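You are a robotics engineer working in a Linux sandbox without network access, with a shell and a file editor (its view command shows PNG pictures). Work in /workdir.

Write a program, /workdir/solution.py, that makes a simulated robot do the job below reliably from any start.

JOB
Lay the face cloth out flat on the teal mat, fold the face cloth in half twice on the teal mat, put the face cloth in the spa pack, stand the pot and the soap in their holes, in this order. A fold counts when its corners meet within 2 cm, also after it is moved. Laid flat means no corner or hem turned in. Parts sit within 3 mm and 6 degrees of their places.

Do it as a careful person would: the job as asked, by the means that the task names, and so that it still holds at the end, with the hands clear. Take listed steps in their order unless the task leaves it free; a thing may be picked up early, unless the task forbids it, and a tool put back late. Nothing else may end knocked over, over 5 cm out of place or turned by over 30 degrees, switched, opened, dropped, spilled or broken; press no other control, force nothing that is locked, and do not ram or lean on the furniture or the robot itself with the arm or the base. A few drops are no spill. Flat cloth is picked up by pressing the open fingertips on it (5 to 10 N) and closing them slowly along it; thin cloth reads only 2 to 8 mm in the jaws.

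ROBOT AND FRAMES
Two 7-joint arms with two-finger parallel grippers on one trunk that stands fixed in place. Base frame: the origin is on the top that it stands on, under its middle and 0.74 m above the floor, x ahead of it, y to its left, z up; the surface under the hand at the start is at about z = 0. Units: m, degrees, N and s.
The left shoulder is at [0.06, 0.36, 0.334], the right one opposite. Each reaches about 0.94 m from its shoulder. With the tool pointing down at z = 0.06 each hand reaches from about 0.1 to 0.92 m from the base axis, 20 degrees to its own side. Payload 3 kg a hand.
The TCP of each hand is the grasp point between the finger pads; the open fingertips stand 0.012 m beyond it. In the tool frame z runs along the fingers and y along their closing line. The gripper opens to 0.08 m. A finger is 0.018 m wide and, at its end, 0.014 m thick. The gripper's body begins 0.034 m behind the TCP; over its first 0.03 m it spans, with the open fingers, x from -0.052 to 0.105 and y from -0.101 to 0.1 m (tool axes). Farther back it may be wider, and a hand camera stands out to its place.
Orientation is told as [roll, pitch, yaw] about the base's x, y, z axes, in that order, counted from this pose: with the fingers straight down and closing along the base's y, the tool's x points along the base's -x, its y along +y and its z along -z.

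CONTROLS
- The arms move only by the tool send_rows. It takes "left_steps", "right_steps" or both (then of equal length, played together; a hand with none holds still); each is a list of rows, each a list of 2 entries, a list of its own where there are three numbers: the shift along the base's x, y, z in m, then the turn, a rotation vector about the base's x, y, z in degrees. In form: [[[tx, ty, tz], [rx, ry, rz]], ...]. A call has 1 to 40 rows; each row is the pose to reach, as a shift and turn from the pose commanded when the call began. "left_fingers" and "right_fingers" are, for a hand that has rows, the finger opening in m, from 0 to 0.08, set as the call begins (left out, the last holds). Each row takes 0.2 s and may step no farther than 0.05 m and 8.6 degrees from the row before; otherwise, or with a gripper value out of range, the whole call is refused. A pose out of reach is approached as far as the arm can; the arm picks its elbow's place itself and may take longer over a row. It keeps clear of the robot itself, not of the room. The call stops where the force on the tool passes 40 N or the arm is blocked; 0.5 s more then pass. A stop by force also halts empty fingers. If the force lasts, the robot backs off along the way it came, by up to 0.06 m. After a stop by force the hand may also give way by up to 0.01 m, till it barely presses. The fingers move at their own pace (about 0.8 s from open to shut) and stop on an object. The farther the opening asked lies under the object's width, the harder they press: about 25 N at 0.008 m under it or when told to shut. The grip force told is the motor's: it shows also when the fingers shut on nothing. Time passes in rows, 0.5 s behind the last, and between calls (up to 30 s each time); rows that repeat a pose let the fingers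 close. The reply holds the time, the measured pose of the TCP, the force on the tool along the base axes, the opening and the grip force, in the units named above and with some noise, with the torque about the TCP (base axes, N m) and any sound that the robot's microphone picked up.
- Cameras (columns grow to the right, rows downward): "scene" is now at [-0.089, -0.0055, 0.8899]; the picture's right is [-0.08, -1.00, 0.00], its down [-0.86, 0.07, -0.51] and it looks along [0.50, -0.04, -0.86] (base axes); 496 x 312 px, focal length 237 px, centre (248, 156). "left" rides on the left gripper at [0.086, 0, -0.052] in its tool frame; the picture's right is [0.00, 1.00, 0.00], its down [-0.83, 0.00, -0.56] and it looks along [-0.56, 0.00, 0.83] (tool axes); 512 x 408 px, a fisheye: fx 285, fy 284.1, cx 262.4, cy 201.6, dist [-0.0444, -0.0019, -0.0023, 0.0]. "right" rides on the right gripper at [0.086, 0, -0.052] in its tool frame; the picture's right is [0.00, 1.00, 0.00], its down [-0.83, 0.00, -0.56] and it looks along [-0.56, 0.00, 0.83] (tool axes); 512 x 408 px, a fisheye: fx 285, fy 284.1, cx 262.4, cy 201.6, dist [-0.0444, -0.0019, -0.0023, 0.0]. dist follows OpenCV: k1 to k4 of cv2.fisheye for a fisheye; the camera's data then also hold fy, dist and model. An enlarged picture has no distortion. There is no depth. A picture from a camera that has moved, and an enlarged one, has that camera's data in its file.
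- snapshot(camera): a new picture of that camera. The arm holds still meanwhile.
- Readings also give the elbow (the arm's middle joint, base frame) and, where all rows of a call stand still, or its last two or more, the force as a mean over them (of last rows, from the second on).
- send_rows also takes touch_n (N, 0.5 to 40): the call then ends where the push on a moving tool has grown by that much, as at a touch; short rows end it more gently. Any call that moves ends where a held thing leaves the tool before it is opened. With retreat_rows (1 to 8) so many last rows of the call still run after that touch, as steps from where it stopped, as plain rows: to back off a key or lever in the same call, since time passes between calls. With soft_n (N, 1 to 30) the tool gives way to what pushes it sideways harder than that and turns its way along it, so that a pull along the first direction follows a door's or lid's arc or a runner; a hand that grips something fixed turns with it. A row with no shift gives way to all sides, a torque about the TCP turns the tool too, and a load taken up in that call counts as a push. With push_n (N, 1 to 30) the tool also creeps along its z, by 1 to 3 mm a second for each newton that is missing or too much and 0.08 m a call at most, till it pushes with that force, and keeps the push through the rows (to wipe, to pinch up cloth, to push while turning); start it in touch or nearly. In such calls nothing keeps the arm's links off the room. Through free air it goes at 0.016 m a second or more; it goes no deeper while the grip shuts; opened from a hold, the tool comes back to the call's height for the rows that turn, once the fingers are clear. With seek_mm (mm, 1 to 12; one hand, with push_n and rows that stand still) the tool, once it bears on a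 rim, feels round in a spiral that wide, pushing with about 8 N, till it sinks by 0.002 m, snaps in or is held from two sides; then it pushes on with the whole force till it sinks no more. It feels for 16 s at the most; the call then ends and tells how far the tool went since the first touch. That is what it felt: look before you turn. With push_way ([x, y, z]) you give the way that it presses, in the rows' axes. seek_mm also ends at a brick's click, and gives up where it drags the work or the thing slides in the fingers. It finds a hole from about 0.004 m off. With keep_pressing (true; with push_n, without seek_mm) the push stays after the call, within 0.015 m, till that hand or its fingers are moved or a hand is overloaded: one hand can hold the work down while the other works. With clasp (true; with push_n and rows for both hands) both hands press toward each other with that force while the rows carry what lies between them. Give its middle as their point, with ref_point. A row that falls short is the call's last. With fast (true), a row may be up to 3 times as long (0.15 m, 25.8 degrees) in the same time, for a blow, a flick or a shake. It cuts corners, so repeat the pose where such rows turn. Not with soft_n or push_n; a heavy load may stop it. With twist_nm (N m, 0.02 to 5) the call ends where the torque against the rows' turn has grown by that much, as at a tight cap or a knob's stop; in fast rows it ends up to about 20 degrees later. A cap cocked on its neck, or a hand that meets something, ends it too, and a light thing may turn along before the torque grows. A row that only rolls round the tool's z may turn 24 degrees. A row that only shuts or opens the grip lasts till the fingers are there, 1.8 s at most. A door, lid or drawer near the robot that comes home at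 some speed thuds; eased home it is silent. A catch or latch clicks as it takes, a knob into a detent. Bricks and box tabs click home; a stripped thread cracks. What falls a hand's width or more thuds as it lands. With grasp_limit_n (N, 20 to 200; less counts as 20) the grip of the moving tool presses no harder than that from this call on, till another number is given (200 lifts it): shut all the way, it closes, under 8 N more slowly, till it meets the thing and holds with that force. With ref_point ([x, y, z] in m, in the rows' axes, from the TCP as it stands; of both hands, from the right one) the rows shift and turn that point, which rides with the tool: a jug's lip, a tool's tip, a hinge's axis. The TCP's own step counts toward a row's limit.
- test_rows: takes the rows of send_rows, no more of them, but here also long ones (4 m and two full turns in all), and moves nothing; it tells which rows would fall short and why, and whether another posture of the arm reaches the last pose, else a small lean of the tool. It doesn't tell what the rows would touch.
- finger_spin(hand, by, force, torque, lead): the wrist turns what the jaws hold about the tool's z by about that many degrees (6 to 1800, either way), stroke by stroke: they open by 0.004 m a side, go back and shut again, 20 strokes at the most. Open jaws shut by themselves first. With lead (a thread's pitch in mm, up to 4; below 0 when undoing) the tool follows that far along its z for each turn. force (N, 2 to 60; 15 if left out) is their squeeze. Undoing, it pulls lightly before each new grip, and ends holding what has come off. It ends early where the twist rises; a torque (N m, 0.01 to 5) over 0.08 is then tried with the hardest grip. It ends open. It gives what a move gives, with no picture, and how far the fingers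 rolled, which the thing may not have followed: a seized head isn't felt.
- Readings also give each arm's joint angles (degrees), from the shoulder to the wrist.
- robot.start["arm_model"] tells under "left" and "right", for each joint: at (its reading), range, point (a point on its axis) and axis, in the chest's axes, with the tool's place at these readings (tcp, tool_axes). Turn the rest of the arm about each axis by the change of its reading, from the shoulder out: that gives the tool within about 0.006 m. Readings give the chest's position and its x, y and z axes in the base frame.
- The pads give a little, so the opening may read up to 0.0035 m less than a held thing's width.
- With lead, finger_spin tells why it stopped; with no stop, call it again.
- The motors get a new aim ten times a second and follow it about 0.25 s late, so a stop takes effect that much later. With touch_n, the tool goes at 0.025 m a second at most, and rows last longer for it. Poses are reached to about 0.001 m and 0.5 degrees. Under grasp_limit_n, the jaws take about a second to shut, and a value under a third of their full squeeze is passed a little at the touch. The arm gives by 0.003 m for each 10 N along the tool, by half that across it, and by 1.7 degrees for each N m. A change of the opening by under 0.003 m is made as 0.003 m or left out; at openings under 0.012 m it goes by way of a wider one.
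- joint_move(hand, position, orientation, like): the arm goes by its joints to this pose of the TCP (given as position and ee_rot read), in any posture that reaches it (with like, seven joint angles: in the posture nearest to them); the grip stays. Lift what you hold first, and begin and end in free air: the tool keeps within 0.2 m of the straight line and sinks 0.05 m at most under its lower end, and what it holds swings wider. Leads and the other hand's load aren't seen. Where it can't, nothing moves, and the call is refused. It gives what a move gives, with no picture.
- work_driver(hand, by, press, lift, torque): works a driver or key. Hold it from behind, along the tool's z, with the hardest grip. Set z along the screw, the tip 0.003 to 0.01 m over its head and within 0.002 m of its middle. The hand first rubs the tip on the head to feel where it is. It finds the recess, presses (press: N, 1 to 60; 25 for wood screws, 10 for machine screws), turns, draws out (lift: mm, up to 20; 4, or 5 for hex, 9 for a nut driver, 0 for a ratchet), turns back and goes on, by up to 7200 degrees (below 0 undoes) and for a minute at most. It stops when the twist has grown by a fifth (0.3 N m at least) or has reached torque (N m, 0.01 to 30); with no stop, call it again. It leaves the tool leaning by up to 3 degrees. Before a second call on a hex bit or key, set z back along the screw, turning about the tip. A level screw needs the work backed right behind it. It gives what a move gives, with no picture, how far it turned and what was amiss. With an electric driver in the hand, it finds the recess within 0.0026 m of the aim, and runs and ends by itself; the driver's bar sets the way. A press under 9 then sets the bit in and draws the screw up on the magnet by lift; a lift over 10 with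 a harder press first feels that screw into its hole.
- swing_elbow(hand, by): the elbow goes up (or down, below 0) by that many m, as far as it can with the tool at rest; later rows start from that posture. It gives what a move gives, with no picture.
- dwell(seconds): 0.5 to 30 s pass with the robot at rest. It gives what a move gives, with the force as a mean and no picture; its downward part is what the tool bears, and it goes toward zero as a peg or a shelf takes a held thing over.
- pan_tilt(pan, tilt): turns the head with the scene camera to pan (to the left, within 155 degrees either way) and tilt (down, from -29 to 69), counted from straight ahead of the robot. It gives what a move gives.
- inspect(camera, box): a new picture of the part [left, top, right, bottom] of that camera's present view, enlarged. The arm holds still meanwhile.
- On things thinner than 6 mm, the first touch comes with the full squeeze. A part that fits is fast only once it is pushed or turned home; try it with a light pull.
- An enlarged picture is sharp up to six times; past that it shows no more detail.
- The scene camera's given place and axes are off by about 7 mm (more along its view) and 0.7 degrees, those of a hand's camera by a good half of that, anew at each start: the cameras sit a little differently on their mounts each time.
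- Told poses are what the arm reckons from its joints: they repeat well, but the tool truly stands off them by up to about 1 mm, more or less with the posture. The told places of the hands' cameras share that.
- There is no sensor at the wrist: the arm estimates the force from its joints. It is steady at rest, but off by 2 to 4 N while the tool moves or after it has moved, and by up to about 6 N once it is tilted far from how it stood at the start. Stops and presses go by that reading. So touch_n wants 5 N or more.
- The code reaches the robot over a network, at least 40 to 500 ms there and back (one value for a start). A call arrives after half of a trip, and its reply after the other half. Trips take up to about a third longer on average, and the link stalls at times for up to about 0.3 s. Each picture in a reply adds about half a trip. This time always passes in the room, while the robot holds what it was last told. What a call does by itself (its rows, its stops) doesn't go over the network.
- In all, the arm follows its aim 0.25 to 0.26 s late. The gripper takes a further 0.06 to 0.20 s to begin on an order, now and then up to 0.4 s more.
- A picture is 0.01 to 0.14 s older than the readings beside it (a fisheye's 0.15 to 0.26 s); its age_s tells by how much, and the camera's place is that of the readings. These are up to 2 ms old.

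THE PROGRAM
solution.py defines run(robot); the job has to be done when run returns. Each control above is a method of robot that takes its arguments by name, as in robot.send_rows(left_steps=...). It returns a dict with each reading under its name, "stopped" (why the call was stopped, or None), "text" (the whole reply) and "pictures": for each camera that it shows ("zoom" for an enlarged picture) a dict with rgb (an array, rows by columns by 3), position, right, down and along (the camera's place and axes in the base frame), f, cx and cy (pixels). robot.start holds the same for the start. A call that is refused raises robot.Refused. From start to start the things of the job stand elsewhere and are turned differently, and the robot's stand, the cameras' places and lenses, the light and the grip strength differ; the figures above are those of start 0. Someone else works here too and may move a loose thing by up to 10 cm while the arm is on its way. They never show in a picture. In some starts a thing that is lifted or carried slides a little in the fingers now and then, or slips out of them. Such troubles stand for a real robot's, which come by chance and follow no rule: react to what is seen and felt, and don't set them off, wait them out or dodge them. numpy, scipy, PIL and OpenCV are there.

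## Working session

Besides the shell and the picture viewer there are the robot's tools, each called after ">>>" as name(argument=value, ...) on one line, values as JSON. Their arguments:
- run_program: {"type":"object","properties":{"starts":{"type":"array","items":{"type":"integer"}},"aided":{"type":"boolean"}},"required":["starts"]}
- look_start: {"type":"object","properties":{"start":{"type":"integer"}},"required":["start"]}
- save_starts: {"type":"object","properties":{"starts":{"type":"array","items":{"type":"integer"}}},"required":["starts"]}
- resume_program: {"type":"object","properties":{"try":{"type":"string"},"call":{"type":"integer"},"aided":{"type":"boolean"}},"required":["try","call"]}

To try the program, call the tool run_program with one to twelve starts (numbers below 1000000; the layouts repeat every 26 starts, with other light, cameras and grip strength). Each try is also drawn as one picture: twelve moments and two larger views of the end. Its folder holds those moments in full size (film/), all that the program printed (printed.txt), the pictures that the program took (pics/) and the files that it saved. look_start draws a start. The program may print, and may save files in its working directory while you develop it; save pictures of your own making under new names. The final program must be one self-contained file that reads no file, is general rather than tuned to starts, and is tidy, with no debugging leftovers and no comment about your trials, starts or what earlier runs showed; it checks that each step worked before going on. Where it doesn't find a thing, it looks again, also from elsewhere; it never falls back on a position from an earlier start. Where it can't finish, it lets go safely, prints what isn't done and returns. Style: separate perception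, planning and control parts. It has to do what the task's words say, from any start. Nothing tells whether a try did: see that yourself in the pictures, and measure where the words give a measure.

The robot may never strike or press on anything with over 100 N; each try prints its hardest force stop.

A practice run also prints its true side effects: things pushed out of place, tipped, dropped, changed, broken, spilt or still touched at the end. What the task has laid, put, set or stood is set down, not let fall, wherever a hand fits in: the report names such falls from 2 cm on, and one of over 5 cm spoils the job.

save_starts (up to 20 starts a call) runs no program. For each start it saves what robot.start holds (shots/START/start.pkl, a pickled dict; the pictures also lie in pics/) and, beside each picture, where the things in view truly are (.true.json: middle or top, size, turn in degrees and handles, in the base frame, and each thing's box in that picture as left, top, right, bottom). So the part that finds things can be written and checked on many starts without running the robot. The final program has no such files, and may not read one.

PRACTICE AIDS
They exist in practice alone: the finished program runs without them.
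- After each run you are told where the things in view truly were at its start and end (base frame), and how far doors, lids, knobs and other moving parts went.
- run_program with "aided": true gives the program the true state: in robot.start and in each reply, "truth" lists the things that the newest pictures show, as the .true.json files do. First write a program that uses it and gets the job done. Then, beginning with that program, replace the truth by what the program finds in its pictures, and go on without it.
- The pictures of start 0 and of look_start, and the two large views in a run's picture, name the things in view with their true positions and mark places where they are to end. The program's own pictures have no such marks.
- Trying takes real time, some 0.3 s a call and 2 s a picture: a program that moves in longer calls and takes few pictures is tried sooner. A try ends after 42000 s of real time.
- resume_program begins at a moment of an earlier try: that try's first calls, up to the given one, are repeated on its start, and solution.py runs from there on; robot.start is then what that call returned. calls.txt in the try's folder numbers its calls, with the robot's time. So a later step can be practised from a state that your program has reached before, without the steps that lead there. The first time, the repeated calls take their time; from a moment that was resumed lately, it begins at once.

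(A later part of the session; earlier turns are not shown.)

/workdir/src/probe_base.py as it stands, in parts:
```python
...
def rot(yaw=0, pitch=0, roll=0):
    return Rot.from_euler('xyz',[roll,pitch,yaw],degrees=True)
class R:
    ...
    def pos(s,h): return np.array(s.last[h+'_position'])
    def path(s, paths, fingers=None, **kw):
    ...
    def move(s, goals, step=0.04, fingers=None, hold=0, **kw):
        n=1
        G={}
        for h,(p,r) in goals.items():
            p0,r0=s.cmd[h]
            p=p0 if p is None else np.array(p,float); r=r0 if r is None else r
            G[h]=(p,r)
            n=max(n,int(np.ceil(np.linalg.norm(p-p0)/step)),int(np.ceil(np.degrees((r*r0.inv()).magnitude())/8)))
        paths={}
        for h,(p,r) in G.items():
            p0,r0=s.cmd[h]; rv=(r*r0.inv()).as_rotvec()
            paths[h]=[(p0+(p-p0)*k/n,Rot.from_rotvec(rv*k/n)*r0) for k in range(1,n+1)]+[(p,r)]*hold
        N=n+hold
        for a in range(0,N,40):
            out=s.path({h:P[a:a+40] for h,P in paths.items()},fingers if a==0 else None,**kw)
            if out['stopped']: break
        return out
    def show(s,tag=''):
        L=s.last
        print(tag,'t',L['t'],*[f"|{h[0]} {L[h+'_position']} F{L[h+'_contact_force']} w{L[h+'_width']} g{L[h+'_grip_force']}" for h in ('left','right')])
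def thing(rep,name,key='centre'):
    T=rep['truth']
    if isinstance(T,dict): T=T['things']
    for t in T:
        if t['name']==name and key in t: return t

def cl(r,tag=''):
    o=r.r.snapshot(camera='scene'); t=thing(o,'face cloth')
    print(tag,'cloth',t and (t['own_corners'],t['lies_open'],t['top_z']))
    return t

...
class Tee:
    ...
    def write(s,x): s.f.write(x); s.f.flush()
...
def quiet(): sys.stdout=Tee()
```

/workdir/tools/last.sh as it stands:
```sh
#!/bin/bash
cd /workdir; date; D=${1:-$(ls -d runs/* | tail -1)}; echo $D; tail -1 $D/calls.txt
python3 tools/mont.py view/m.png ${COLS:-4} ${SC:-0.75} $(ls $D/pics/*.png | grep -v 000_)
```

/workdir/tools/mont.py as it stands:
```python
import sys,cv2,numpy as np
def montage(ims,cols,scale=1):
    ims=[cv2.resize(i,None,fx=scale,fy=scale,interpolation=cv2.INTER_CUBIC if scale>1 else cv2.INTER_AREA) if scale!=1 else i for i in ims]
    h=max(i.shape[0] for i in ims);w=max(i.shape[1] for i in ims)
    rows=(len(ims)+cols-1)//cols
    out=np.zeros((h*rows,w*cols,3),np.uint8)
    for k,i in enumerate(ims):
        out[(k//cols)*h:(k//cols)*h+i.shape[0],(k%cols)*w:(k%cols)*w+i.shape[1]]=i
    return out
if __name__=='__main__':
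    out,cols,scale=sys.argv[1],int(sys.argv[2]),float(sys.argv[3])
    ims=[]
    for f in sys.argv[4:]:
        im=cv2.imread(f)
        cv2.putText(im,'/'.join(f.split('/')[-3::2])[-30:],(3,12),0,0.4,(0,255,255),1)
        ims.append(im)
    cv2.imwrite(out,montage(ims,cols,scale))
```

View /workdir/view/m.png

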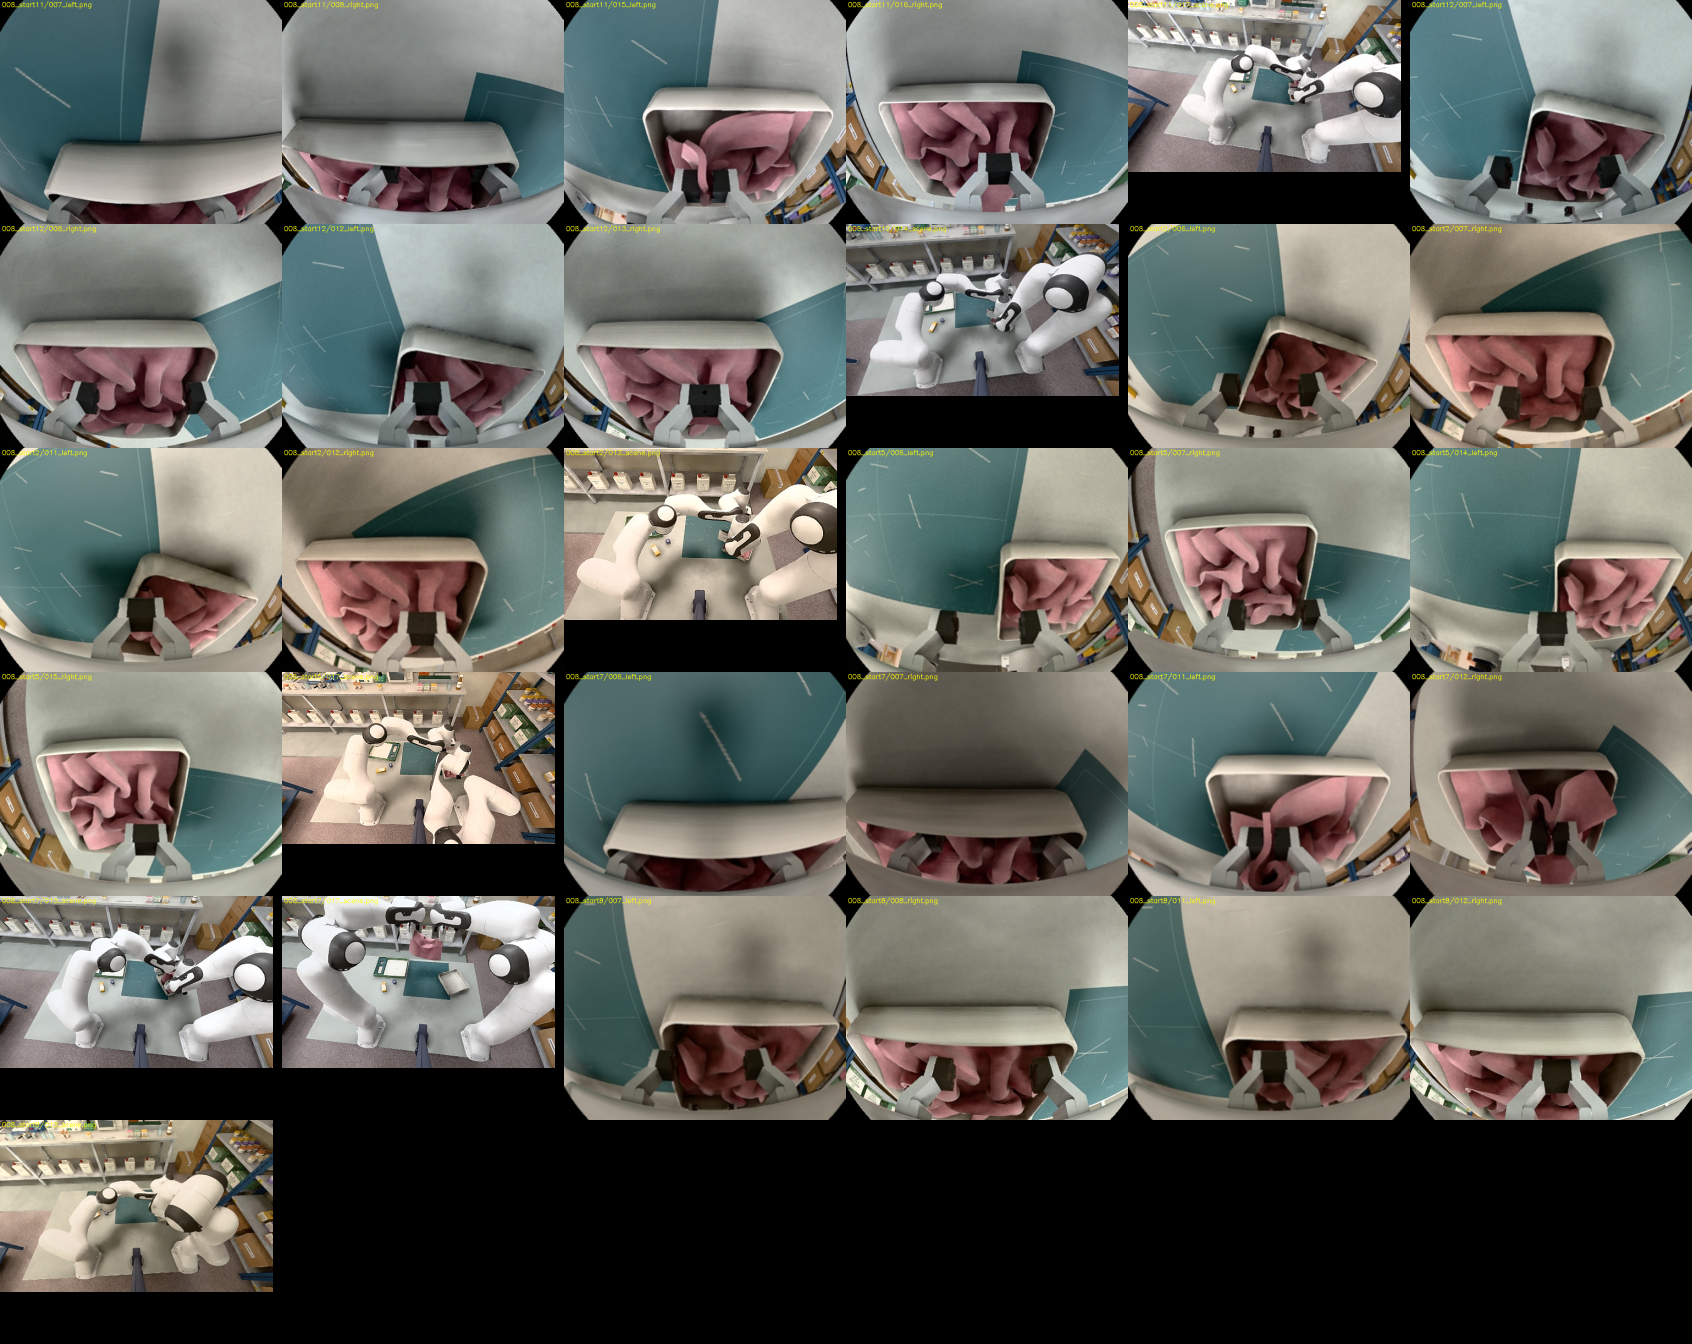

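```bash
cd /workdir; cat runs/008_start7/calls.txt | tail -3; cat > src/p3.py <<'E'
def run(robot):
    quiet()
    import time,os; T0=time.time()
    r=R(robot); r.show()
    robot.inspect(camera='scene',box=[200,30,330,140])
    r.move({'right':([0.66,-0.075,0.33],rot(90)),'left':([0.66,0.145,0.33],rot(-90))},step=0.03); r.show()
    cl(r)
    robot.inspect(camera='scene',box=[200,30,330,140])
    robot.snapshot(camera='left')
    P=lambda y,R_:[([0.66-0.3*max(0,k-3)/11*1.0,y,max(0.035,0.33-0.3*k/12)],R_) for k in range(1,15)]
    r.path({'right':P(-0.075,rot(90)),'left':P(0.145,rot(-90))}); r.show()
    cl(r)
    robot.inspect(camera='scene',box=[190,90,340,210])
    robot.snapshot(camera='left');robot.snapshot(camera='right')
    r.move({'right':(None,None),'left':(None,None)},fingers={'left':0.04,'right':0.04}); r.show()
    r.move({'right':([0.36,-0.15,0.15],None),'left':([0.36,0.2,0.15],None)}); r.show()
    r.move({'right':([0.45,-0.3,0.3],None),'left':([0.45,0.3,0.3],None)}); r.show()
    cl(r)
    robot.inspect(camera='scene',box=[190,90,340,210])
    print('real',time.time()-T0)
E
cat src/probe_base.py src/p3.py > solution.py
```

```text
12 19.5 s send_rows
13 23.1 s send_rows
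14 23.2 s snapshot
```

>>> resume_program(try="runs/008_start7", call=14, aided=true)

```text
start 7: the program ran to its end; ended at 36 s after 15 calls; force stops 0; side effects: none; picture: runs/009_start7/film.png
truly, at the start (base frame, m): face cloth middle [0.47, -0.232, 0.018], its own corners [[0.422, -0.355, 0.016], [0.591, -0.27, 0.007], [0.53, -0.131, 0.007], [0.341, -0.196, 0.011]], 40% lying open; teal mat top [0.5, -0.01, 0.0], turned 90.0 degrees; spa pack top [0.579, 0.299, 0.004], turned 91.0 degrees; spa pack middle [0.578, 0.337, 0.018], turned 91.0 degrees; night cream pot middle [0.414, 0.274, 0.016], turned 92.0 degrees; boxed soap middle [0.361, 0.355, 0.014], turned 111.0 degrees; face cloth tray middle [0.47, -0.231, 0.02], turned 117.0 degrees
truly, at the end (base frame, m): face cloth middle [0.423, 0.032, 0.008], its own corners [[0.567, -0.099, 0.003], [0.514, 0.188, 0.013], [0.342, 0.166, 0.005], [0.341, -0.088, 0.003]], 66% lying open; teal mat top [0.5, -0.01, 0.0], turned 90.0 degrees; spa pack top [0.579, 0.299, 0.004], turned 91.0 degrees; spa pack middle [0.578, 0.337, 0.018], turned 91.0 degrees; night cream pot middle [0.414, 0.274, 0.016], turned 92.0 degrees; boxed soap middle [0.361, 0.355, 0.014], turned 111.0 degrees; face cloth tray middle [0.47, -0.231, 0.02], turned 117.0 degrees
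```

```bash
cd /workdir; ls runs; cat runs/009_start7/log.txt; COLS=3 SC=1 tools/last.sh runs/009_start7
```

```text
002_start1
003_start0
004_start0
005_start1
006_start1
007_start5
007_start8
008_start11
008_start12
008_start2
008_start5
008_start7
008_start8
009_start7
 t 23.2 |l [0.6202, 0.1292, 0.3603] F[-0.6, -2.8, -0.2] w0.0053 g20.1 |r [0.6197, -0.0706, 0.3577] F[1.1, -0.3, 0.4] w0.0035 g19.9
 t 25.2 |l [0.6598, 0.1452, 0.3298] F[-3.6, -2.0, -0.5] w0.0053 g19.6 |r [0.6597, -0.0737, 0.3309] F[1.9, -0.9, -0.6] w0.0035 g19.7
 cloth ([[0.646, -0.097, 0.104], [0.677, 0.185, 0.16], [0.659, 0.161, 0.315], [0.623, -0.096, 0.266]], 0.19, 0.359)
 t 29.9 |l [0.3613, 0.1461, 0.0355] F[0.7, -2.8, -1.3] w0.0053 g20.2 |r [0.3604, -0.0743, 0.0348] F[2.4, -0.4, 1.4] w0.0035 g20.1
 cloth ([[0.566, -0.099, 0.003], [0.514, 0.188, 0.013], [0.36, 0.162, 0.021], [0.342, -0.084, 0.006]], 0.6, 0.064)
 t 31.8 |l [0.3612, 0.1462, 0.0354] F[0.6, -2.8, -1.2] w0.0403 g0.1 |r [0.3604, -0.0742, 0.0348] F[2.5, -0.7, 0.6] w0.0396 g0.0
 t 33.2 |l [0.3608, 0.2009, 0.1499] F[0.3, -2.8, -1.6] w0.0403 g0.0 |r [0.3598, -0.1498, 0.1493] F[0.7, 0.0, 0.4] w0.0396 g0.1
 t 35.2 |l [0.4504, 0.3014, 0.3003] F[-1.1, -2.8, -0.3] w0.0403 g0.0 |r [0.4496, -0.3001, 0.2994] F[1.0, 0.0, -0.6] w0.0396 g0.1
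 cloth ([[0.567, -0.099, 0.003], [0.514, 0.188, 0.013], [0.342, 0.166, 0.005], [0.341, -0.088, 0.003]], 0.66, 0.045)
real 164.84834480285645
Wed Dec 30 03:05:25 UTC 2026
runs/009_start7
29 35.5 s inspect
```

View /workdir/view/m.png

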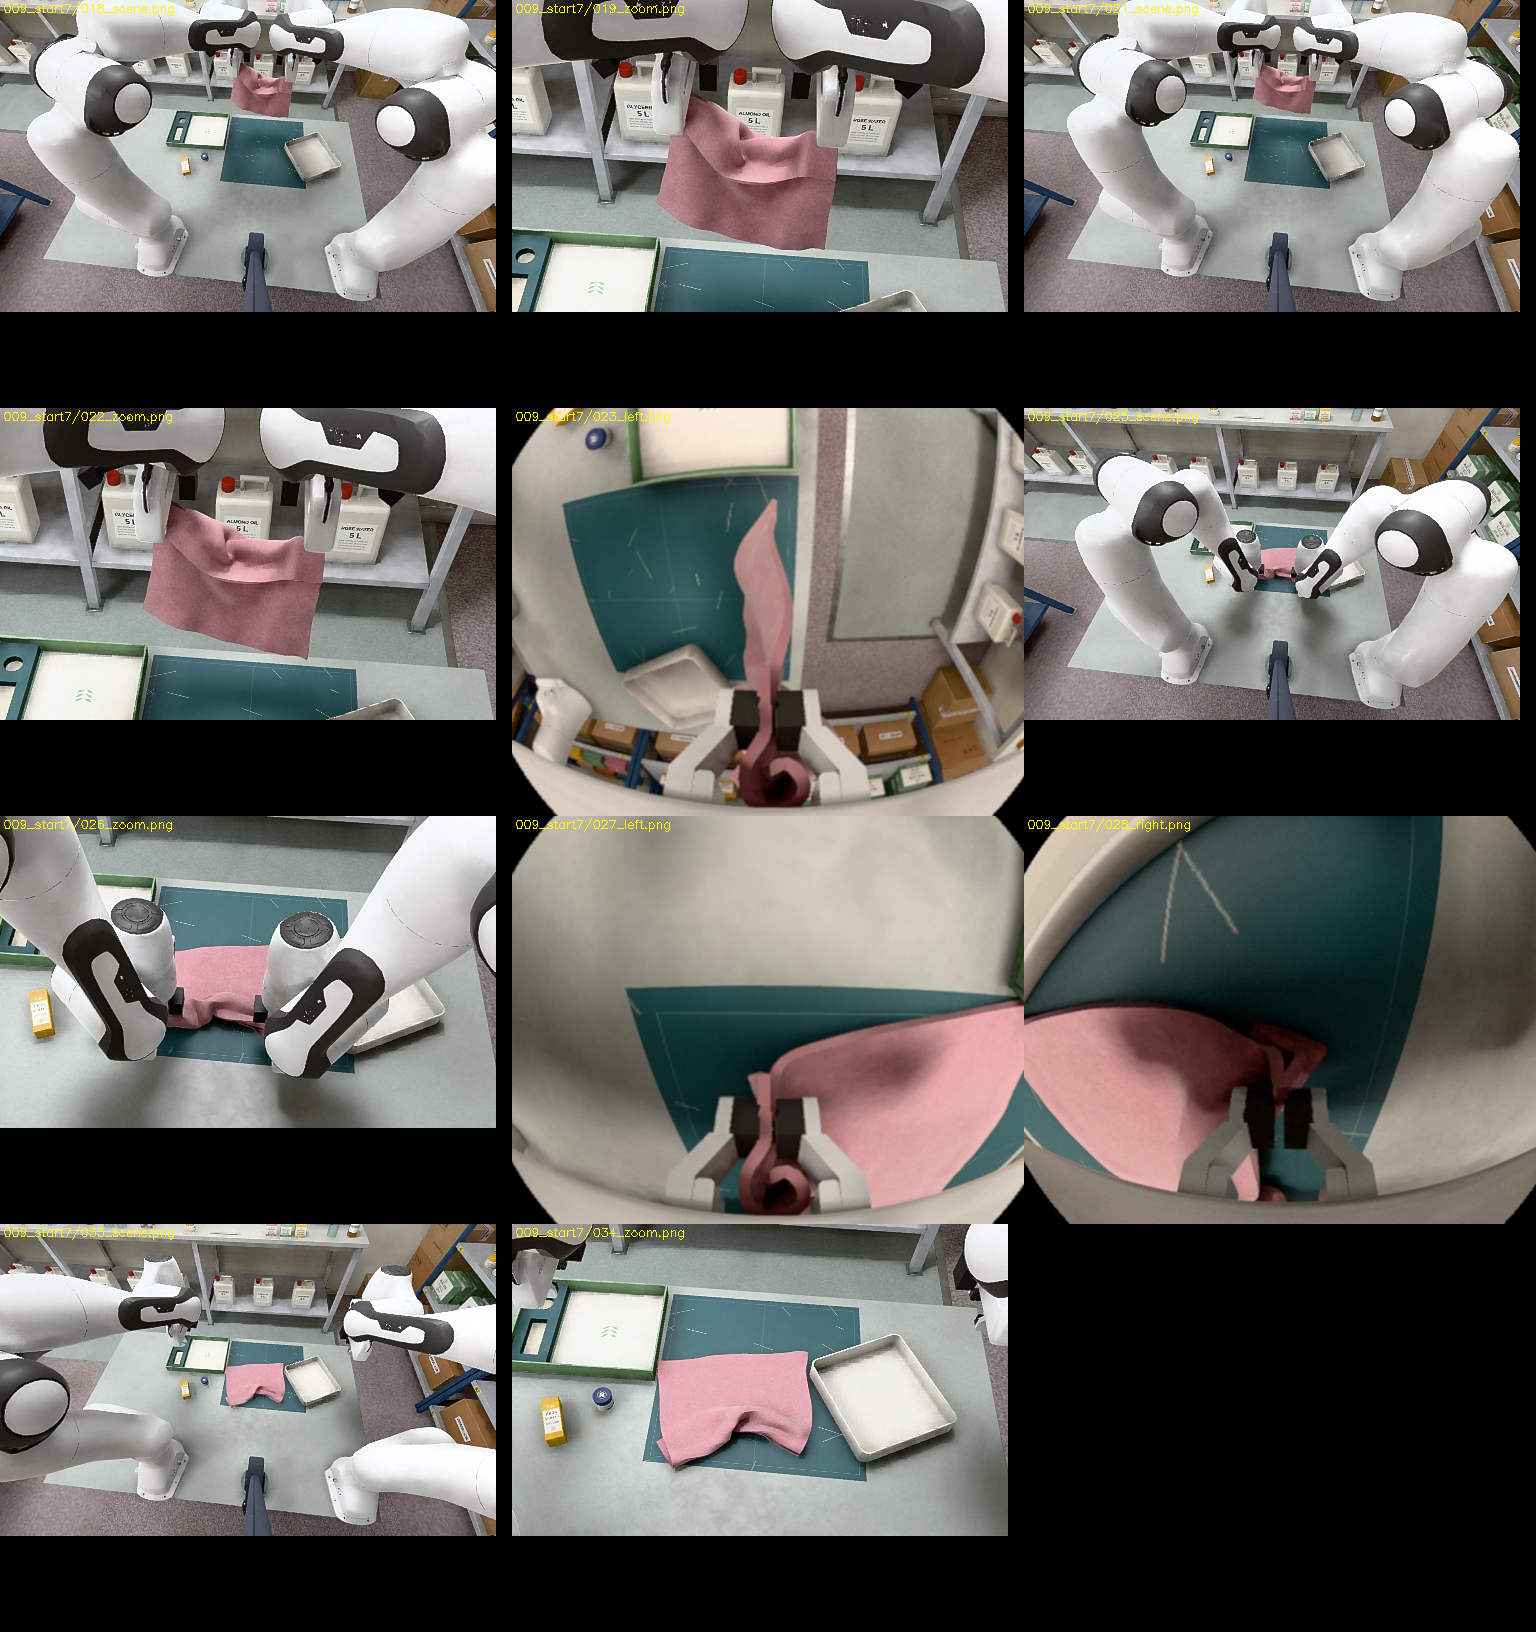

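```bash
cd /workdir; cat > src/p3.py <<'E'
def run(robot):
    quiet()
    import time,os; T0=time.time()
    r=R(robot); r.show()
    P1=np.array([0.567,-0.099]);P2=np.array([0.514,0.188])
    e=(P2-P1)/np.linalg.norm(P2-P1); n=np.array([e[1],-e[0]]); a=np.degrees(np.arctan2(e[1],e[0]))
    wr,wl=0.04,0.03
    pr=P1+e*0.016-n*(0.012+wr/2); pl=P2-e*0.02-n*(0.012+wl/2)
    r.move({'right':([*pr,0.06],rot(a)),'left':([*pl,0.06],rot(a-180))},fingers={'left':wl,'right':wr}); r.show()
    r.move({'right':([*pr,0.018],None),'left':([*pl,0.018],None)},step=0.02); r.show()
    still={'right':(None,None),'left':(None,None)}
    r.move(still,hold=2,push_n=8); r.show('press')
    robot.snapshot(camera='left');robot.snapshot(camera='right')
    r.move(still,push_n=8,fingers={'left':0,'right':0}); r.show('shut')
    robot.snapshot(camera='left');robot.snapshot(camera='right')
    r.move({'right':([*pr,0.07],None),'left':([*pl,0.07],None)},step=0.02); r.show()
    robot.snapshot(camera='left');robot.snapshot(camera='right');cl(r)
    print('real',time.time()-T0)
E
cat src/probe_base.py src/p3.py > solution.py
```

```text
(no output)
```

>>> resume_program(try="runs/009_start7", call=29, aided=true)

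```text
start 7: the program ran to its end; ended at 49 s after 12 calls; force stops 0; side effects: spa cloth is still touched; picture: runs/010_start7/film.png
truly, at the start (base frame, m): face cloth middle [0.47, -0.232, 0.018], its own corners [[0.422, -0.355, 0.016], [0.591, -0.27, 0.007], [0.53, -0.131, 0.007], [0.341, -0.196, 0.011]], 40% lying open; teal mat top [0.5, -0.01, 0.0], turned 90.0 degrees; spa pack top [0.579, 0.299, 0.004], turned 91.0 degrees; spa pack middle [0.578, 0.337, 0.018], turned 91.0 degrees; night cream pot middle [0.414, 0.274, 0.016], turned 92.0 degrees; boxed soap middle [0.361, 0.355, 0.014], turned 111.0 degrees; face cloth tray middle [0.47, -0.231, 0.02], turned 117.0 degrees
truly, at the end (base frame, m): face cloth middle [0.431, 0.036, 0.019], its own corners [[0.539, -0.105, 0.04], [0.5, 0.192, 0.045], [0.358, 0.174, 0.005], [0.346, -0.093, 0.006]], 59% lying open; teal mat top [0.5, -0.01, 0.0], turned 90.0 degrees; spa pack top [0.579, 0.299, 0.004], turned 91.0 degrees; spa pack middle [0.578, 0.337, 0.018], turned 91.0 degrees; night cream pot middle [0.414, 0.274, 0.016], turned 92.0 degrees; boxed soap middle [0.361, 0.355, 0.014], turned 111.0 degrees; face cloth tray middle [0.471, -0.232, 0.02], turned 116.0 degrees
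```

```bash
cd /workdir; cat runs/010_start7/log.txt; COLS=4 SC=0.75 tools/last.sh runs/010_start7
```

```text
 t 35.5 |l [0.4504, 0.3015, 0.3001] F[-1.1, -2.7, -0.3] w0.0403 g0.0 |r [0.4497, -0.2998, 0.2995] F[1.0, 0.1, -0.9] w0.0396 g0.0
 t 38.2 |l [0.4911, 0.1625, 0.0593] F[-1.0, -0.2, -0.6] w0.0301 g0.1 |r [0.533, -0.0883, 0.0597] F[2.0, 0.0, 1.6] w0.0396 g0.1
 t 39.4 |l [0.492, 0.1627, 0.0177] F[-1.5, -1.3, 0.7] w0.0301 g0.0 |r [0.5332, -0.0889, 0.0179] F[2.1, -0.3, -1.6] w0.0396 g0.1
press t 40.6 |l [0.4921, 0.1628, 0.0155] F[-3.2, -0.3, 8.0] w0.0304 g0.2 |r [0.5338, -0.0887, 0.0156] F[1.4, -1.3, 7.8] w0.0398 g0.4
shut t 46.6 |l [0.4924, 0.1621, 0.016] F[-3.7, -1.0, 7.9] w0.0044 g20.0 |r [0.5343, -0.0883, 0.0157] F[1.8, -0.7, 8.1] w0.0062 g7.9
 t 48.2 |l [0.4895, 0.1644, 0.0663] F[-1.6, -2.2, -0.5] w0.0044 g20.5 |r [0.531, -0.0895, 0.0675] F[3.9, -1.0, -0.2] w0.0046 g20.0
 cloth ([[0.54, -0.105, 0.04], [0.5, 0.192, 0.045], [0.358, 0.174, 0.005], [0.346, -0.093, 0.006]], 0.59, 0.066)
real 116.27229380607605
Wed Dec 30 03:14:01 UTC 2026
runs/010_start7
41 48.6 s snapshot
```

View /workdir/view/m.png

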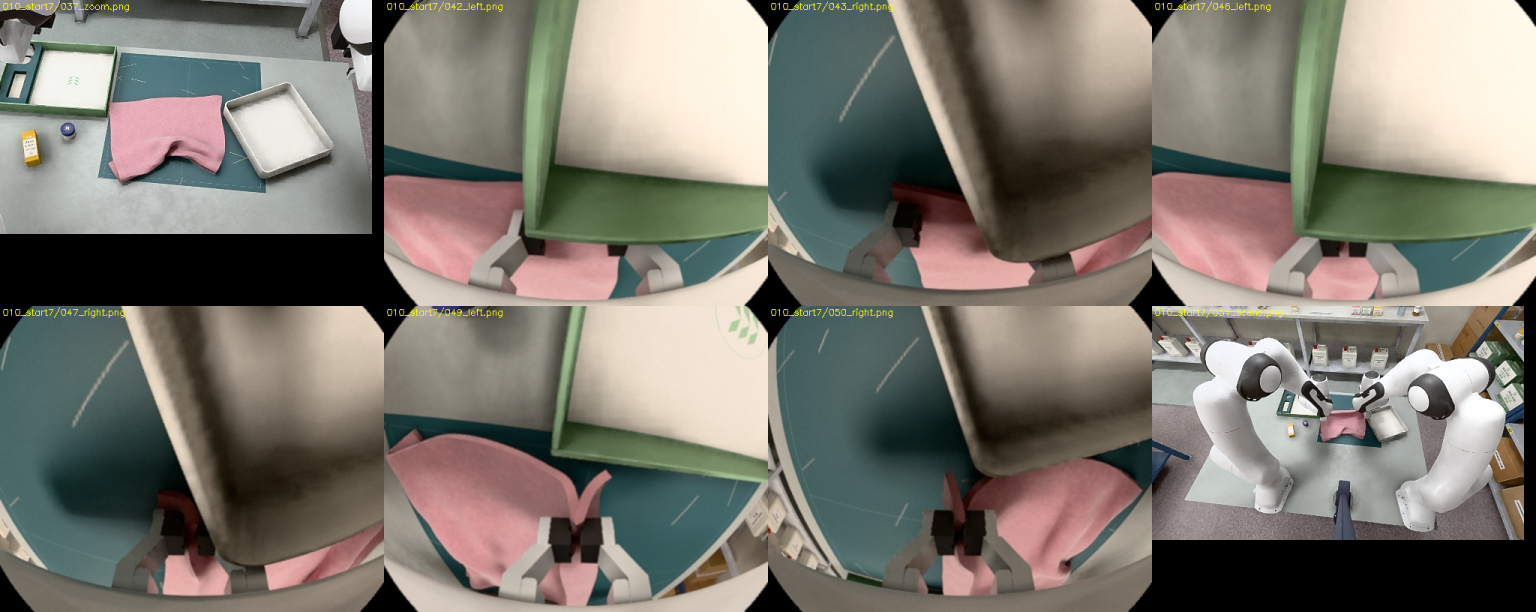

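```bash
cd /workdir; python3 - <<'E'
s=open('src/probe_base.py').read()
s=s.replace('''            p0,r0=s.cmd[h]; rv=(r*r0.inv()).as_rotvec()
''','''            p0,r0=s.cmd[h]; rv=(r*r0.inv()).as_rotvec()
''')
s+='''
def unit(a): return np.array([np.cos(np.radians(a)),np.sin(np.radians(a))])
def ang(v): return np.degrees(np.arctan2(v[1],v[0]))
def yaw_of(r,h):
    y=r.cmd[h][1].as_euler('xyz',degrees=True)[2]
    c=-80 if h=='left' else 80
    return (y-c+180)%360-180+c
def via(r,ways,step=0.045,fingers=None,**kw):
    """ways: {hand:[(x,y,z,yaw),...]} same count; yaw unwrapped"""
    cur={h:np.array([*r.cmd[h][0],yaw_of(r,h)]) for h in ways}
    rows={h:[] for h in ways}
    for i in range(len(next(iter(ways.values())))):
        n=1
        for h in ways:
            d=np.array(ways[h][i],float)-cur[h]
            n=max(n,int(np.ceil(np.linalg.norm(d[:3])/step)),int(np.ceil(abs(d[3])/8.4)))
        for h in ways:
            g=np.array(ways[h][i],float)
            for k in range(1,n+1):
                q=cur[h]+(g-cur[h])*k/n; rows[h].append((q[:3],rot(q[3])))
            cur[h]=g
    N=len(next(iter(rows.values())))
    for a in range(0,N,40):
        out=r.path({h:P[a:a+40] for h,P in rows.items()},fingers if a==0 else None,**kw)
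    return out
def pinch(r,hands):
    still={h:(None,None) for h in hands}
    r.move(still,hold=2,push_n=8); r.show('press')
    r.move(still,push_n=8,fingers={h:0 for h in hands}); r.show('shut')
def zoom(r,tag=''):
    p=r.r.start['pictures']['scene']
    def pr(X):
        d=np.array(X)-p['position']; z=d@p['along']; return np.array([p['cx']+p['f']*(d@p['right'])/z,p['cy']+p['f']*(d@p['down'])/z])
    c=pr([0.47,-0.03,0]); s=p['f']*0.3
    o=r.r.inspect(camera='scene',box=[int(c[0]-s*1.2),int(c[1]-s*0.75),int(c[0]+s*1.2),int(c[1]+s*0.75)]); t=thing(o,'face cloth')
    print(tag,'cloth',t and (t['own_corners'],t['lies_open'],t['top_z']))
    return t
'''
open('src/probe_base.py','w').write(s)
E
cat > src/p4.py <<'E'
def run(robot):
    quiet()
    import time,os; T0=time.time(); st=int(os.getcwd().split('start')[-1])
    r=R(robot)
    tr=thing(robot.start,'face cloth tray')
    ty=tr['yaw']; tc=np.array(tr['centre'][:2])
    v=unit(ty); u=unit(ty-90)
    P=lambda a,b: tc+a*u+b*v
    # hand, u, v, body direction in tray frame, w, final yaw offset
    h,a,b,bd,w,off={6:('left',-0.084,0.050,-90,0.03,0),5:('left',-0.060,0.074,0,0.03,0),8:('left',-0.062,0.052,-45,0.03,0),
       2:('right',0.082,0.04,-90,0.04,0),11:('right',0.068,0.045,-135,0.04,0),9:('left',-0.062,0.052,-45,0.03,-150),12:('left',-0.064,0.054,45,0.03,90),0:('left',-0.062,0.052,-45,0.04,0)}[st]
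    p=P(a,b); sg=-1 if h=='left' else 1
    yaw=bd+ty-90+sg*90
    o='right' if h=='left' else 'left'
    via(r,{o:[(0.55,-sg*-0.5,0.3,0)],h:[(*r.pos(h)[:2],0.25,yaw/2)]},fingers={h:w})
    via(r,{h:[(*p,0.12,yaw),(*p,0.06,yaw)]}); r.show()
    robot.snapshot(camera=h)
    via(r,{h:[(*p,0.026,yaw)]},step=0.02); r.show()
    pinch(r,[h])
    via(r,{h:[(*p,0.1,yaw)]},step=0.02); r.show()
    robot.snapshot(camera=h)
    if r.last[h+'_width']>0.001:
        fy=sg*90+off
        via(r,{h:[(*p,0.3,yaw),(p[0]+0.05,p[1]+0.03,0.47,yaw),(0.64,0.02,0.47,fy)]}); r.show()
        cl(r)
        via(r,{h:[(0.64,0.02,0.40,fy),(0.55,0.02,0.25,fy),(0.36,0.02,0.07,fy),(0.28,0.02,0.03,fy)]},step=0.035); r.show()
        zoom(r)
        via(r,{h:[(0.28,0.02,0.03,fy)]},fingers={h:0.04})
        via(r,{h:[(0.28,0.02,0.1,fy),(0.4,0.3*-sg,0.3,fy)]})
        zoom(r)
    print('real',time.time()-T0)
E
cat src/probe_base.py src/p4.py > solution.py
```

```text
(no output)
```

>>> run_program(starts=[6,5,8,2,11,9,12,0], aided=true)

```text
start 6: the program ran to its end; ended at 31 s after 15 calls; force stops 0; side effects: none; picture: runs/011_start6/film.png
truly, at the start (base frame, m): face cloth middle [0.28, -0.318, 0.018], its own corners [[0.19, -0.414, 0.016], [0.379, -0.398, 0.007], [0.375, -0.247, 0.007], [0.175, -0.237, 0.011]], 40% lying open; teal mat top [0.5, -0.01, 0.0], turned 90.0 degrees; spa pack top [0.559, 0.308, 0.004], turned 80.0 degrees; spa pack middle [0.565, 0.345, 0.018], turned 80.0 degrees; night cream pot middle [0.371, 0.248, 0.016], turned 94.0 degrees; boxed soap middle [0.33, 0.356, 0.014], turned 54.0 degrees; face cloth tray middle [0.281, -0.317, 0.02], turned 95.0 degrees
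truly, at the end (base frame, m): face cloth middle [0.43, 0.052, 0.012], its own corners [[0.371, -0.034, 0.003], [0.628, 0.092, 0.003], [0.43, -0.012, 0.003], [0.301, 0.002, 0.003]], 49% lying open; teal mat top [0.5, -0.01, 0.0], turned 90.0 degrees; spa pack top [0.559, 0.308, 0.004], turned 80.0 degrees; spa pack middle [0.565, 0.345, 0.018], turned 80.0 degrees; night cream pot middle [0.371, 0.248, 0.016], turned 94.0 degrees; boxed soap middle [0.33, 0.356, 0.014], turned 54.0 degrees; face cloth tray middle [0.281, -0.317, 0.02], turned 95.0 degrees

start 5: the program ran to its end; ended at 30 s after 15 calls; force stops 0; side effects: none; picture: runs/011_start5/film.png
truly, at the start (base frame, m): face cloth middle [0.379, -0.3, 0.018], its own corners [[0.293, -0.4, 0.016], [0.481, -0.376, 0.007], [0.471, -0.225, 0.007], [0.27, -0.223, 0.011]], 39% lying open; teal mat top [0.5, -0.01, 0.0], turned 90.0 degrees; spa pack top [0.577, 0.413, 0.004], turned -99.0 degrees; spa pack middle [0.571, 0.375, 0.018], turned -99.0 degrees; night cream pot middle [0.387, 0.277, 0.016], turned 86.0 degrees; boxed soap middle [0.338, 0.359, 0.014], turned -166.0 degrees; face cloth tray middle [0.38, -0.299, 0.02], turned 97.0 degrees
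truly, at the end (base frame, m): face cloth middle [0.427, -0.001, 0.013], its own corners [[0.439, -0.095, 0.003], [0.597, 0.023, 0.005], [0.499, 0.021, 0.02], [0.244, -0.004, 0.004]], 43% lying open; teal mat top [0.5, -0.01, 0.0], turned 90.0 degrees; spa pack top [0.577, 0.413, 0.004], turned -99.0 degrees; spa pack middle [0.571, 0.375, 0.018], turned -99.0 degrees; night cream pot middle [0.387, 0.277, 0.016], turned 86.0 degrees; boxed soap middle [0.338, 0.359, 0.014], turned -166.0 degrees; face cloth tray middle [0.38, -0.299, 0.02], turned 97.0 degrees

start 8: the program ran to its end; ended at 28 s after 15 calls; force stops 0; side effects: none; picture: runs/011_start8/film.png
truly, at the start (base frame, m): face cloth middle [0.41, -0.317, 0.018], its own corners [[0.302, -0.393, 0.016], [0.49, -0.415, 0.007], [0.516, -0.266, 0.007], [0.322, -0.216, 0.011]], 40% lying open; teal mat top [0.5, -0.01, 0.0], turned 90.0 degrees; spa pack top [0.563, 0.307, 0.004], turned 88.0 degrees; spa pack middle [0.565, 0.345, 0.018], turned 88.0 degrees; night cream pot middle [0.408, 0.264, 0.016], turned 96.0 degrees; boxed soap middle [0.386, 0.364, 0.014], turned -144.0 degrees; face cloth tray middle [0.41, -0.316, 0.02], turned 83.0 degrees
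truly, at the end (base frame, m): face cloth middle [0.425, 0.024, 0.014], its own corners [[0.464, -0.064, 0.003], [0.619, 0.027, 0.004], [0.426, -0.002, 0.003], [0.32, 0.032, 0.003]], 46% lying open; teal mat top [0.5, -0.01, 0.0], turned 90.0 degrees; spa pack top [0.563, 0.307, 0.004], turned 88.0 degrees; spa pack middle [0.565, 0.345, 0.018], turned 88.0 degrees; night cream pot middle [0.408, 0.264, 0.016], turned 96.0 degrees; boxed soap middle [0.386, 0.364, 0.014], turned -144.0 degrees; face cloth tray middle [0.41, -0.316, 0.02], turned 83.0 degrees

start 2: the program ran to its end; ended at 22 s after 15 calls; force stops 0; side effects: none; picture: runs/011_start2/film.png
truly, at the start (base frame, m): face cloth middle [0.415, -0.277, 0.018], its own corners [[0.288, -0.312, 0.016], [0.457, -0.397, 0.007], [0.533, -0.265, 0.007], [0.367, -0.152, 0.011]], 40% lying open; teal mat top [0.5, -0.06, 0.0], turned 90.0 degrees; spa pack top [0.545, 0.489, 0.004], turned -81.0 degrees; spa pack middle [0.551, 0.451, 0.018], turned -81.0 degrees; night cream pot middle [0.418, 0.243, 0.016], turned 101.0 degrees; boxed soap middle [0.347, 0.32, 0.014], turned -52.0 degrees; face cloth tray middle [0.416, -0.276, 0.02], turned 64.0 degrees
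truly, at the end (base frame, m): face cloth middle [0.448, -0.024, 0.012], its own corners [[0.632, -0.074, 0.003], [0.513, 0.072, 0.003], [0.265, 0.034, 0.018], [0.51, 0.022, 0.003]], 44% lying open; teal mat top [0.5, -0.06, 0.0], turned 90.0 degrees; spa pack top [0.545, 0.489, 0.004], turned -81.0 degrees; spa pack middle [0.551, 0.451, 0.018], turned -81.0 degrees; night cream pot middle [0.418, 0.243, 0.016], turned 101.0 degrees; boxed soap middle [0.347, 0.32, 0.014], turned -52.0 degrees; face cloth tray middle [0.416, -0.276, 0.02], turned 64.0 degrees

start 11: the program ran to its end; ended at 25 s after 15 calls; force stops 0; side effects: none; picture: runs/011_start11/film.png
truly, at the start (base frame, m): face cloth middle [0.45, -0.257, 0.018], its own corners [[0.361, -0.354, 0.016], [0.55, -0.336, 0.007], [0.543, -0.184, 0.007], [0.343, -0.176, 0.011]], 40% lying open; teal mat top [0.5, -0.01, 0.0], turned 90.0 degrees; spa pack top [0.575, 0.421, 0.004], turned -86.0 degrees; spa pack middle [0.578, 0.383, 0.018], turned -86.0 degrees; night cream pot middle [0.41, 0.286, 0.016], turned 100.0 degrees; boxed soap middle [0.384, 0.374, 0.014], turned 131.0 degrees; face cloth tray middle [0.451, -0.255, 0.02], turned 96.0 degrees
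truly, at the end (base frame, m): face cloth middle [0.449, 0.046, 0.011], its own corners [[0.633, 0.018, 0.003], [0.422, 0.106, 0.003], [0.289, 0.062, 0.004], [0.552, 0.027, 0.017]], 42% lying open; teal mat top [0.5, -0.01, 0.0], turned 90.0 degrees; spa pack top [0.575, 0.421, 0.004], turned -86.0 degrees; spa pack middle [0.578, 0.383, 0.018], turned -86.0 degrees; night cream pot middle [0.41, 0.286, 0.016], turned 100.0 degrees; boxed soap middle [0.384, 0.374, 0.014], turned 131.0 degrees; face cloth tray middle [0.451, -0.255, 0.02], turned 96.0 degrees

start 9: the program ran to its end; ended at 27 s after 15 calls; force stops 0; side effects: none; picture: runs/011_start9/film.png
truly, at the start (base frame, m): face cloth middle [0.339, -0.248, 0.018], its own corners [[0.259, -0.352, 0.016], [0.445, -0.317, 0.007], [0.426, -0.167, 0.007], [0.226, -0.177, 0.011]], 40% lying open; teal mat top [0.5, -0.01, 0.0], turned 90.0 degrees; spa pack top [0.577, 0.302, 0.004], turned 93.0 degrees; spa pack middle [0.575, 0.34, 0.018], turned 93.0 degrees; night cream pot middle [0.405, 0.259, 0.016], turned 93.0 degrees; boxed soap middle [0.331, 0.392, 0.014], turned -48.0 degrees; face cloth tray middle [0.34, -0.246, 0.02], turned 101.0 degrees
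truly, at the end (base frame, m): face cloth middle [0.417, 0.024, 0.012], its own corners [[0.417, 0.044, 0.003], [0.486, 0.053, 0.004], [0.51, 0.031, 0.039], [0.335, 0.048, 0.016]], 46% lying open; teal mat top [0.5, -0.01, 0.0], turned 90.0 degrees; spa pack top [0.577, 0.302, 0.004], turned 93.0 degrees; spa pack middle [0.575, 0.34, 0.018], turned 93.0 degrees; night cream pot middle [0.405, 0.259, 0.016], turned 93.0 degrees; boxed soap middle [0.331, 0.392, 0.014], turned -48.0 degrees; face cloth tray middle [0.34, -0.246, 0.02], turned 101.0 degrees

start 12: the program ran to its end; ended at 33 s after 15 calls; force stops 0; side effects: none; picture: runs/011_start12/film.png
truly, at the start (base frame, m): face cloth middle [0.36, -0.246, 0.018], its own corners [[0.232, -0.279, 0.016], [0.4, -0.366, 0.007], [0.478, -0.236, 0.007], [0.314, -0.12, 0.011]], 40% lying open; teal mat top [0.5, -0.01, 0.0], turned 90.0 degrees; spa pack top [0.584, 0.301, 0.004], turned 94.0 degrees; spa pack middle [0.581, 0.339, 0.018], turned 94.0 degrees; night cream pot middle [0.381, 0.289, 0.016], turned 117.0 degrees; boxed soap middle [0.33, 0.363, 0.014], turned 68.0 degrees; face cloth tray middle [0.361, -0.245, 0.02], turned 63.0 degrees
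truly, at the end (base frame, m): face cloth middle [0.437, 0.02, 0.009], its own corners [[0.453, -0.034, 0.003], [0.635, 0.057, 0.004], [0.516, 0.017, 0.003], [0.239, 0.041, 0.003]], 63% lying open; teal mat top [0.5, -0.01, 0.0], turned 90.0 degrees; spa pack top [0.584, 0.301, 0.004], turned 94.0 degrees; spa pack middle [0.581, 0.339, 0.018], turned 94.0 degrees; night cream pot middle [0.381, 0.289, 0.016], turned 117.0 degrees; boxed soap middle [0.33, 0.363, 0.014], turned 68.0 degrees; face cloth tray middle [0.361, -0.245, 0.02], turned 63.0 degrees

start 0: the program ran to its end; ended at 27 s after 15 calls; force stops 0; side effects: none; picture: runs/011_start0/film.png
truly, at the start (base frame, m): face cloth middle [0.298, -0.378, 0.018], its own corners [[0.174, -0.421, 0.016], [0.349, -0.494, 0.007], [0.415, -0.358, 0.007], [0.242, -0.256, 0.011]], 40% lying open; teal mat top [0.5, -0.11, 0.0], turned 90.0 degrees; spa pack top [0.576, 0.206, 0.004], turned 85.0 degrees; spa pack middle [0.579, 0.244, 0.018], turned 85.0 degrees; night cream pot middle [0.403, 0.186, 0.016], turned 102.0 degrees; boxed soap middle [0.375, 0.302, 0.014], turned 14.0 degrees; face cloth tray middle [0.3, -0.377, 0.02], turned 67.0 degrees
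truly, at the end (base frame, m): face cloth middle [0.417, 0.01, 0.014], its own corners [[0.454, -0.081, 0.026], [0.579, 0.008, 0.003], [0.483, 0.048, 0.004], [0.243, 0.003, 0.005]], 46% lying open; teal mat top [0.5, -0.11, 0.0], turned 90.0 degrees; spa pack top [0.576, 0.206, 0.004], turned 85.0 degrees; spa pack middle [0.579, 0.244, 0.018], turned 85.0 degrees; night cream pot middle [0.403, 0.186, 0.016], turned 102.0 degrees; boxed soap middle [0.375, 0.302, 0.014], turned 14.0 degrees; face cloth tray middle [0.3, -0.377, 0.02], turned 67.0 degrees
```

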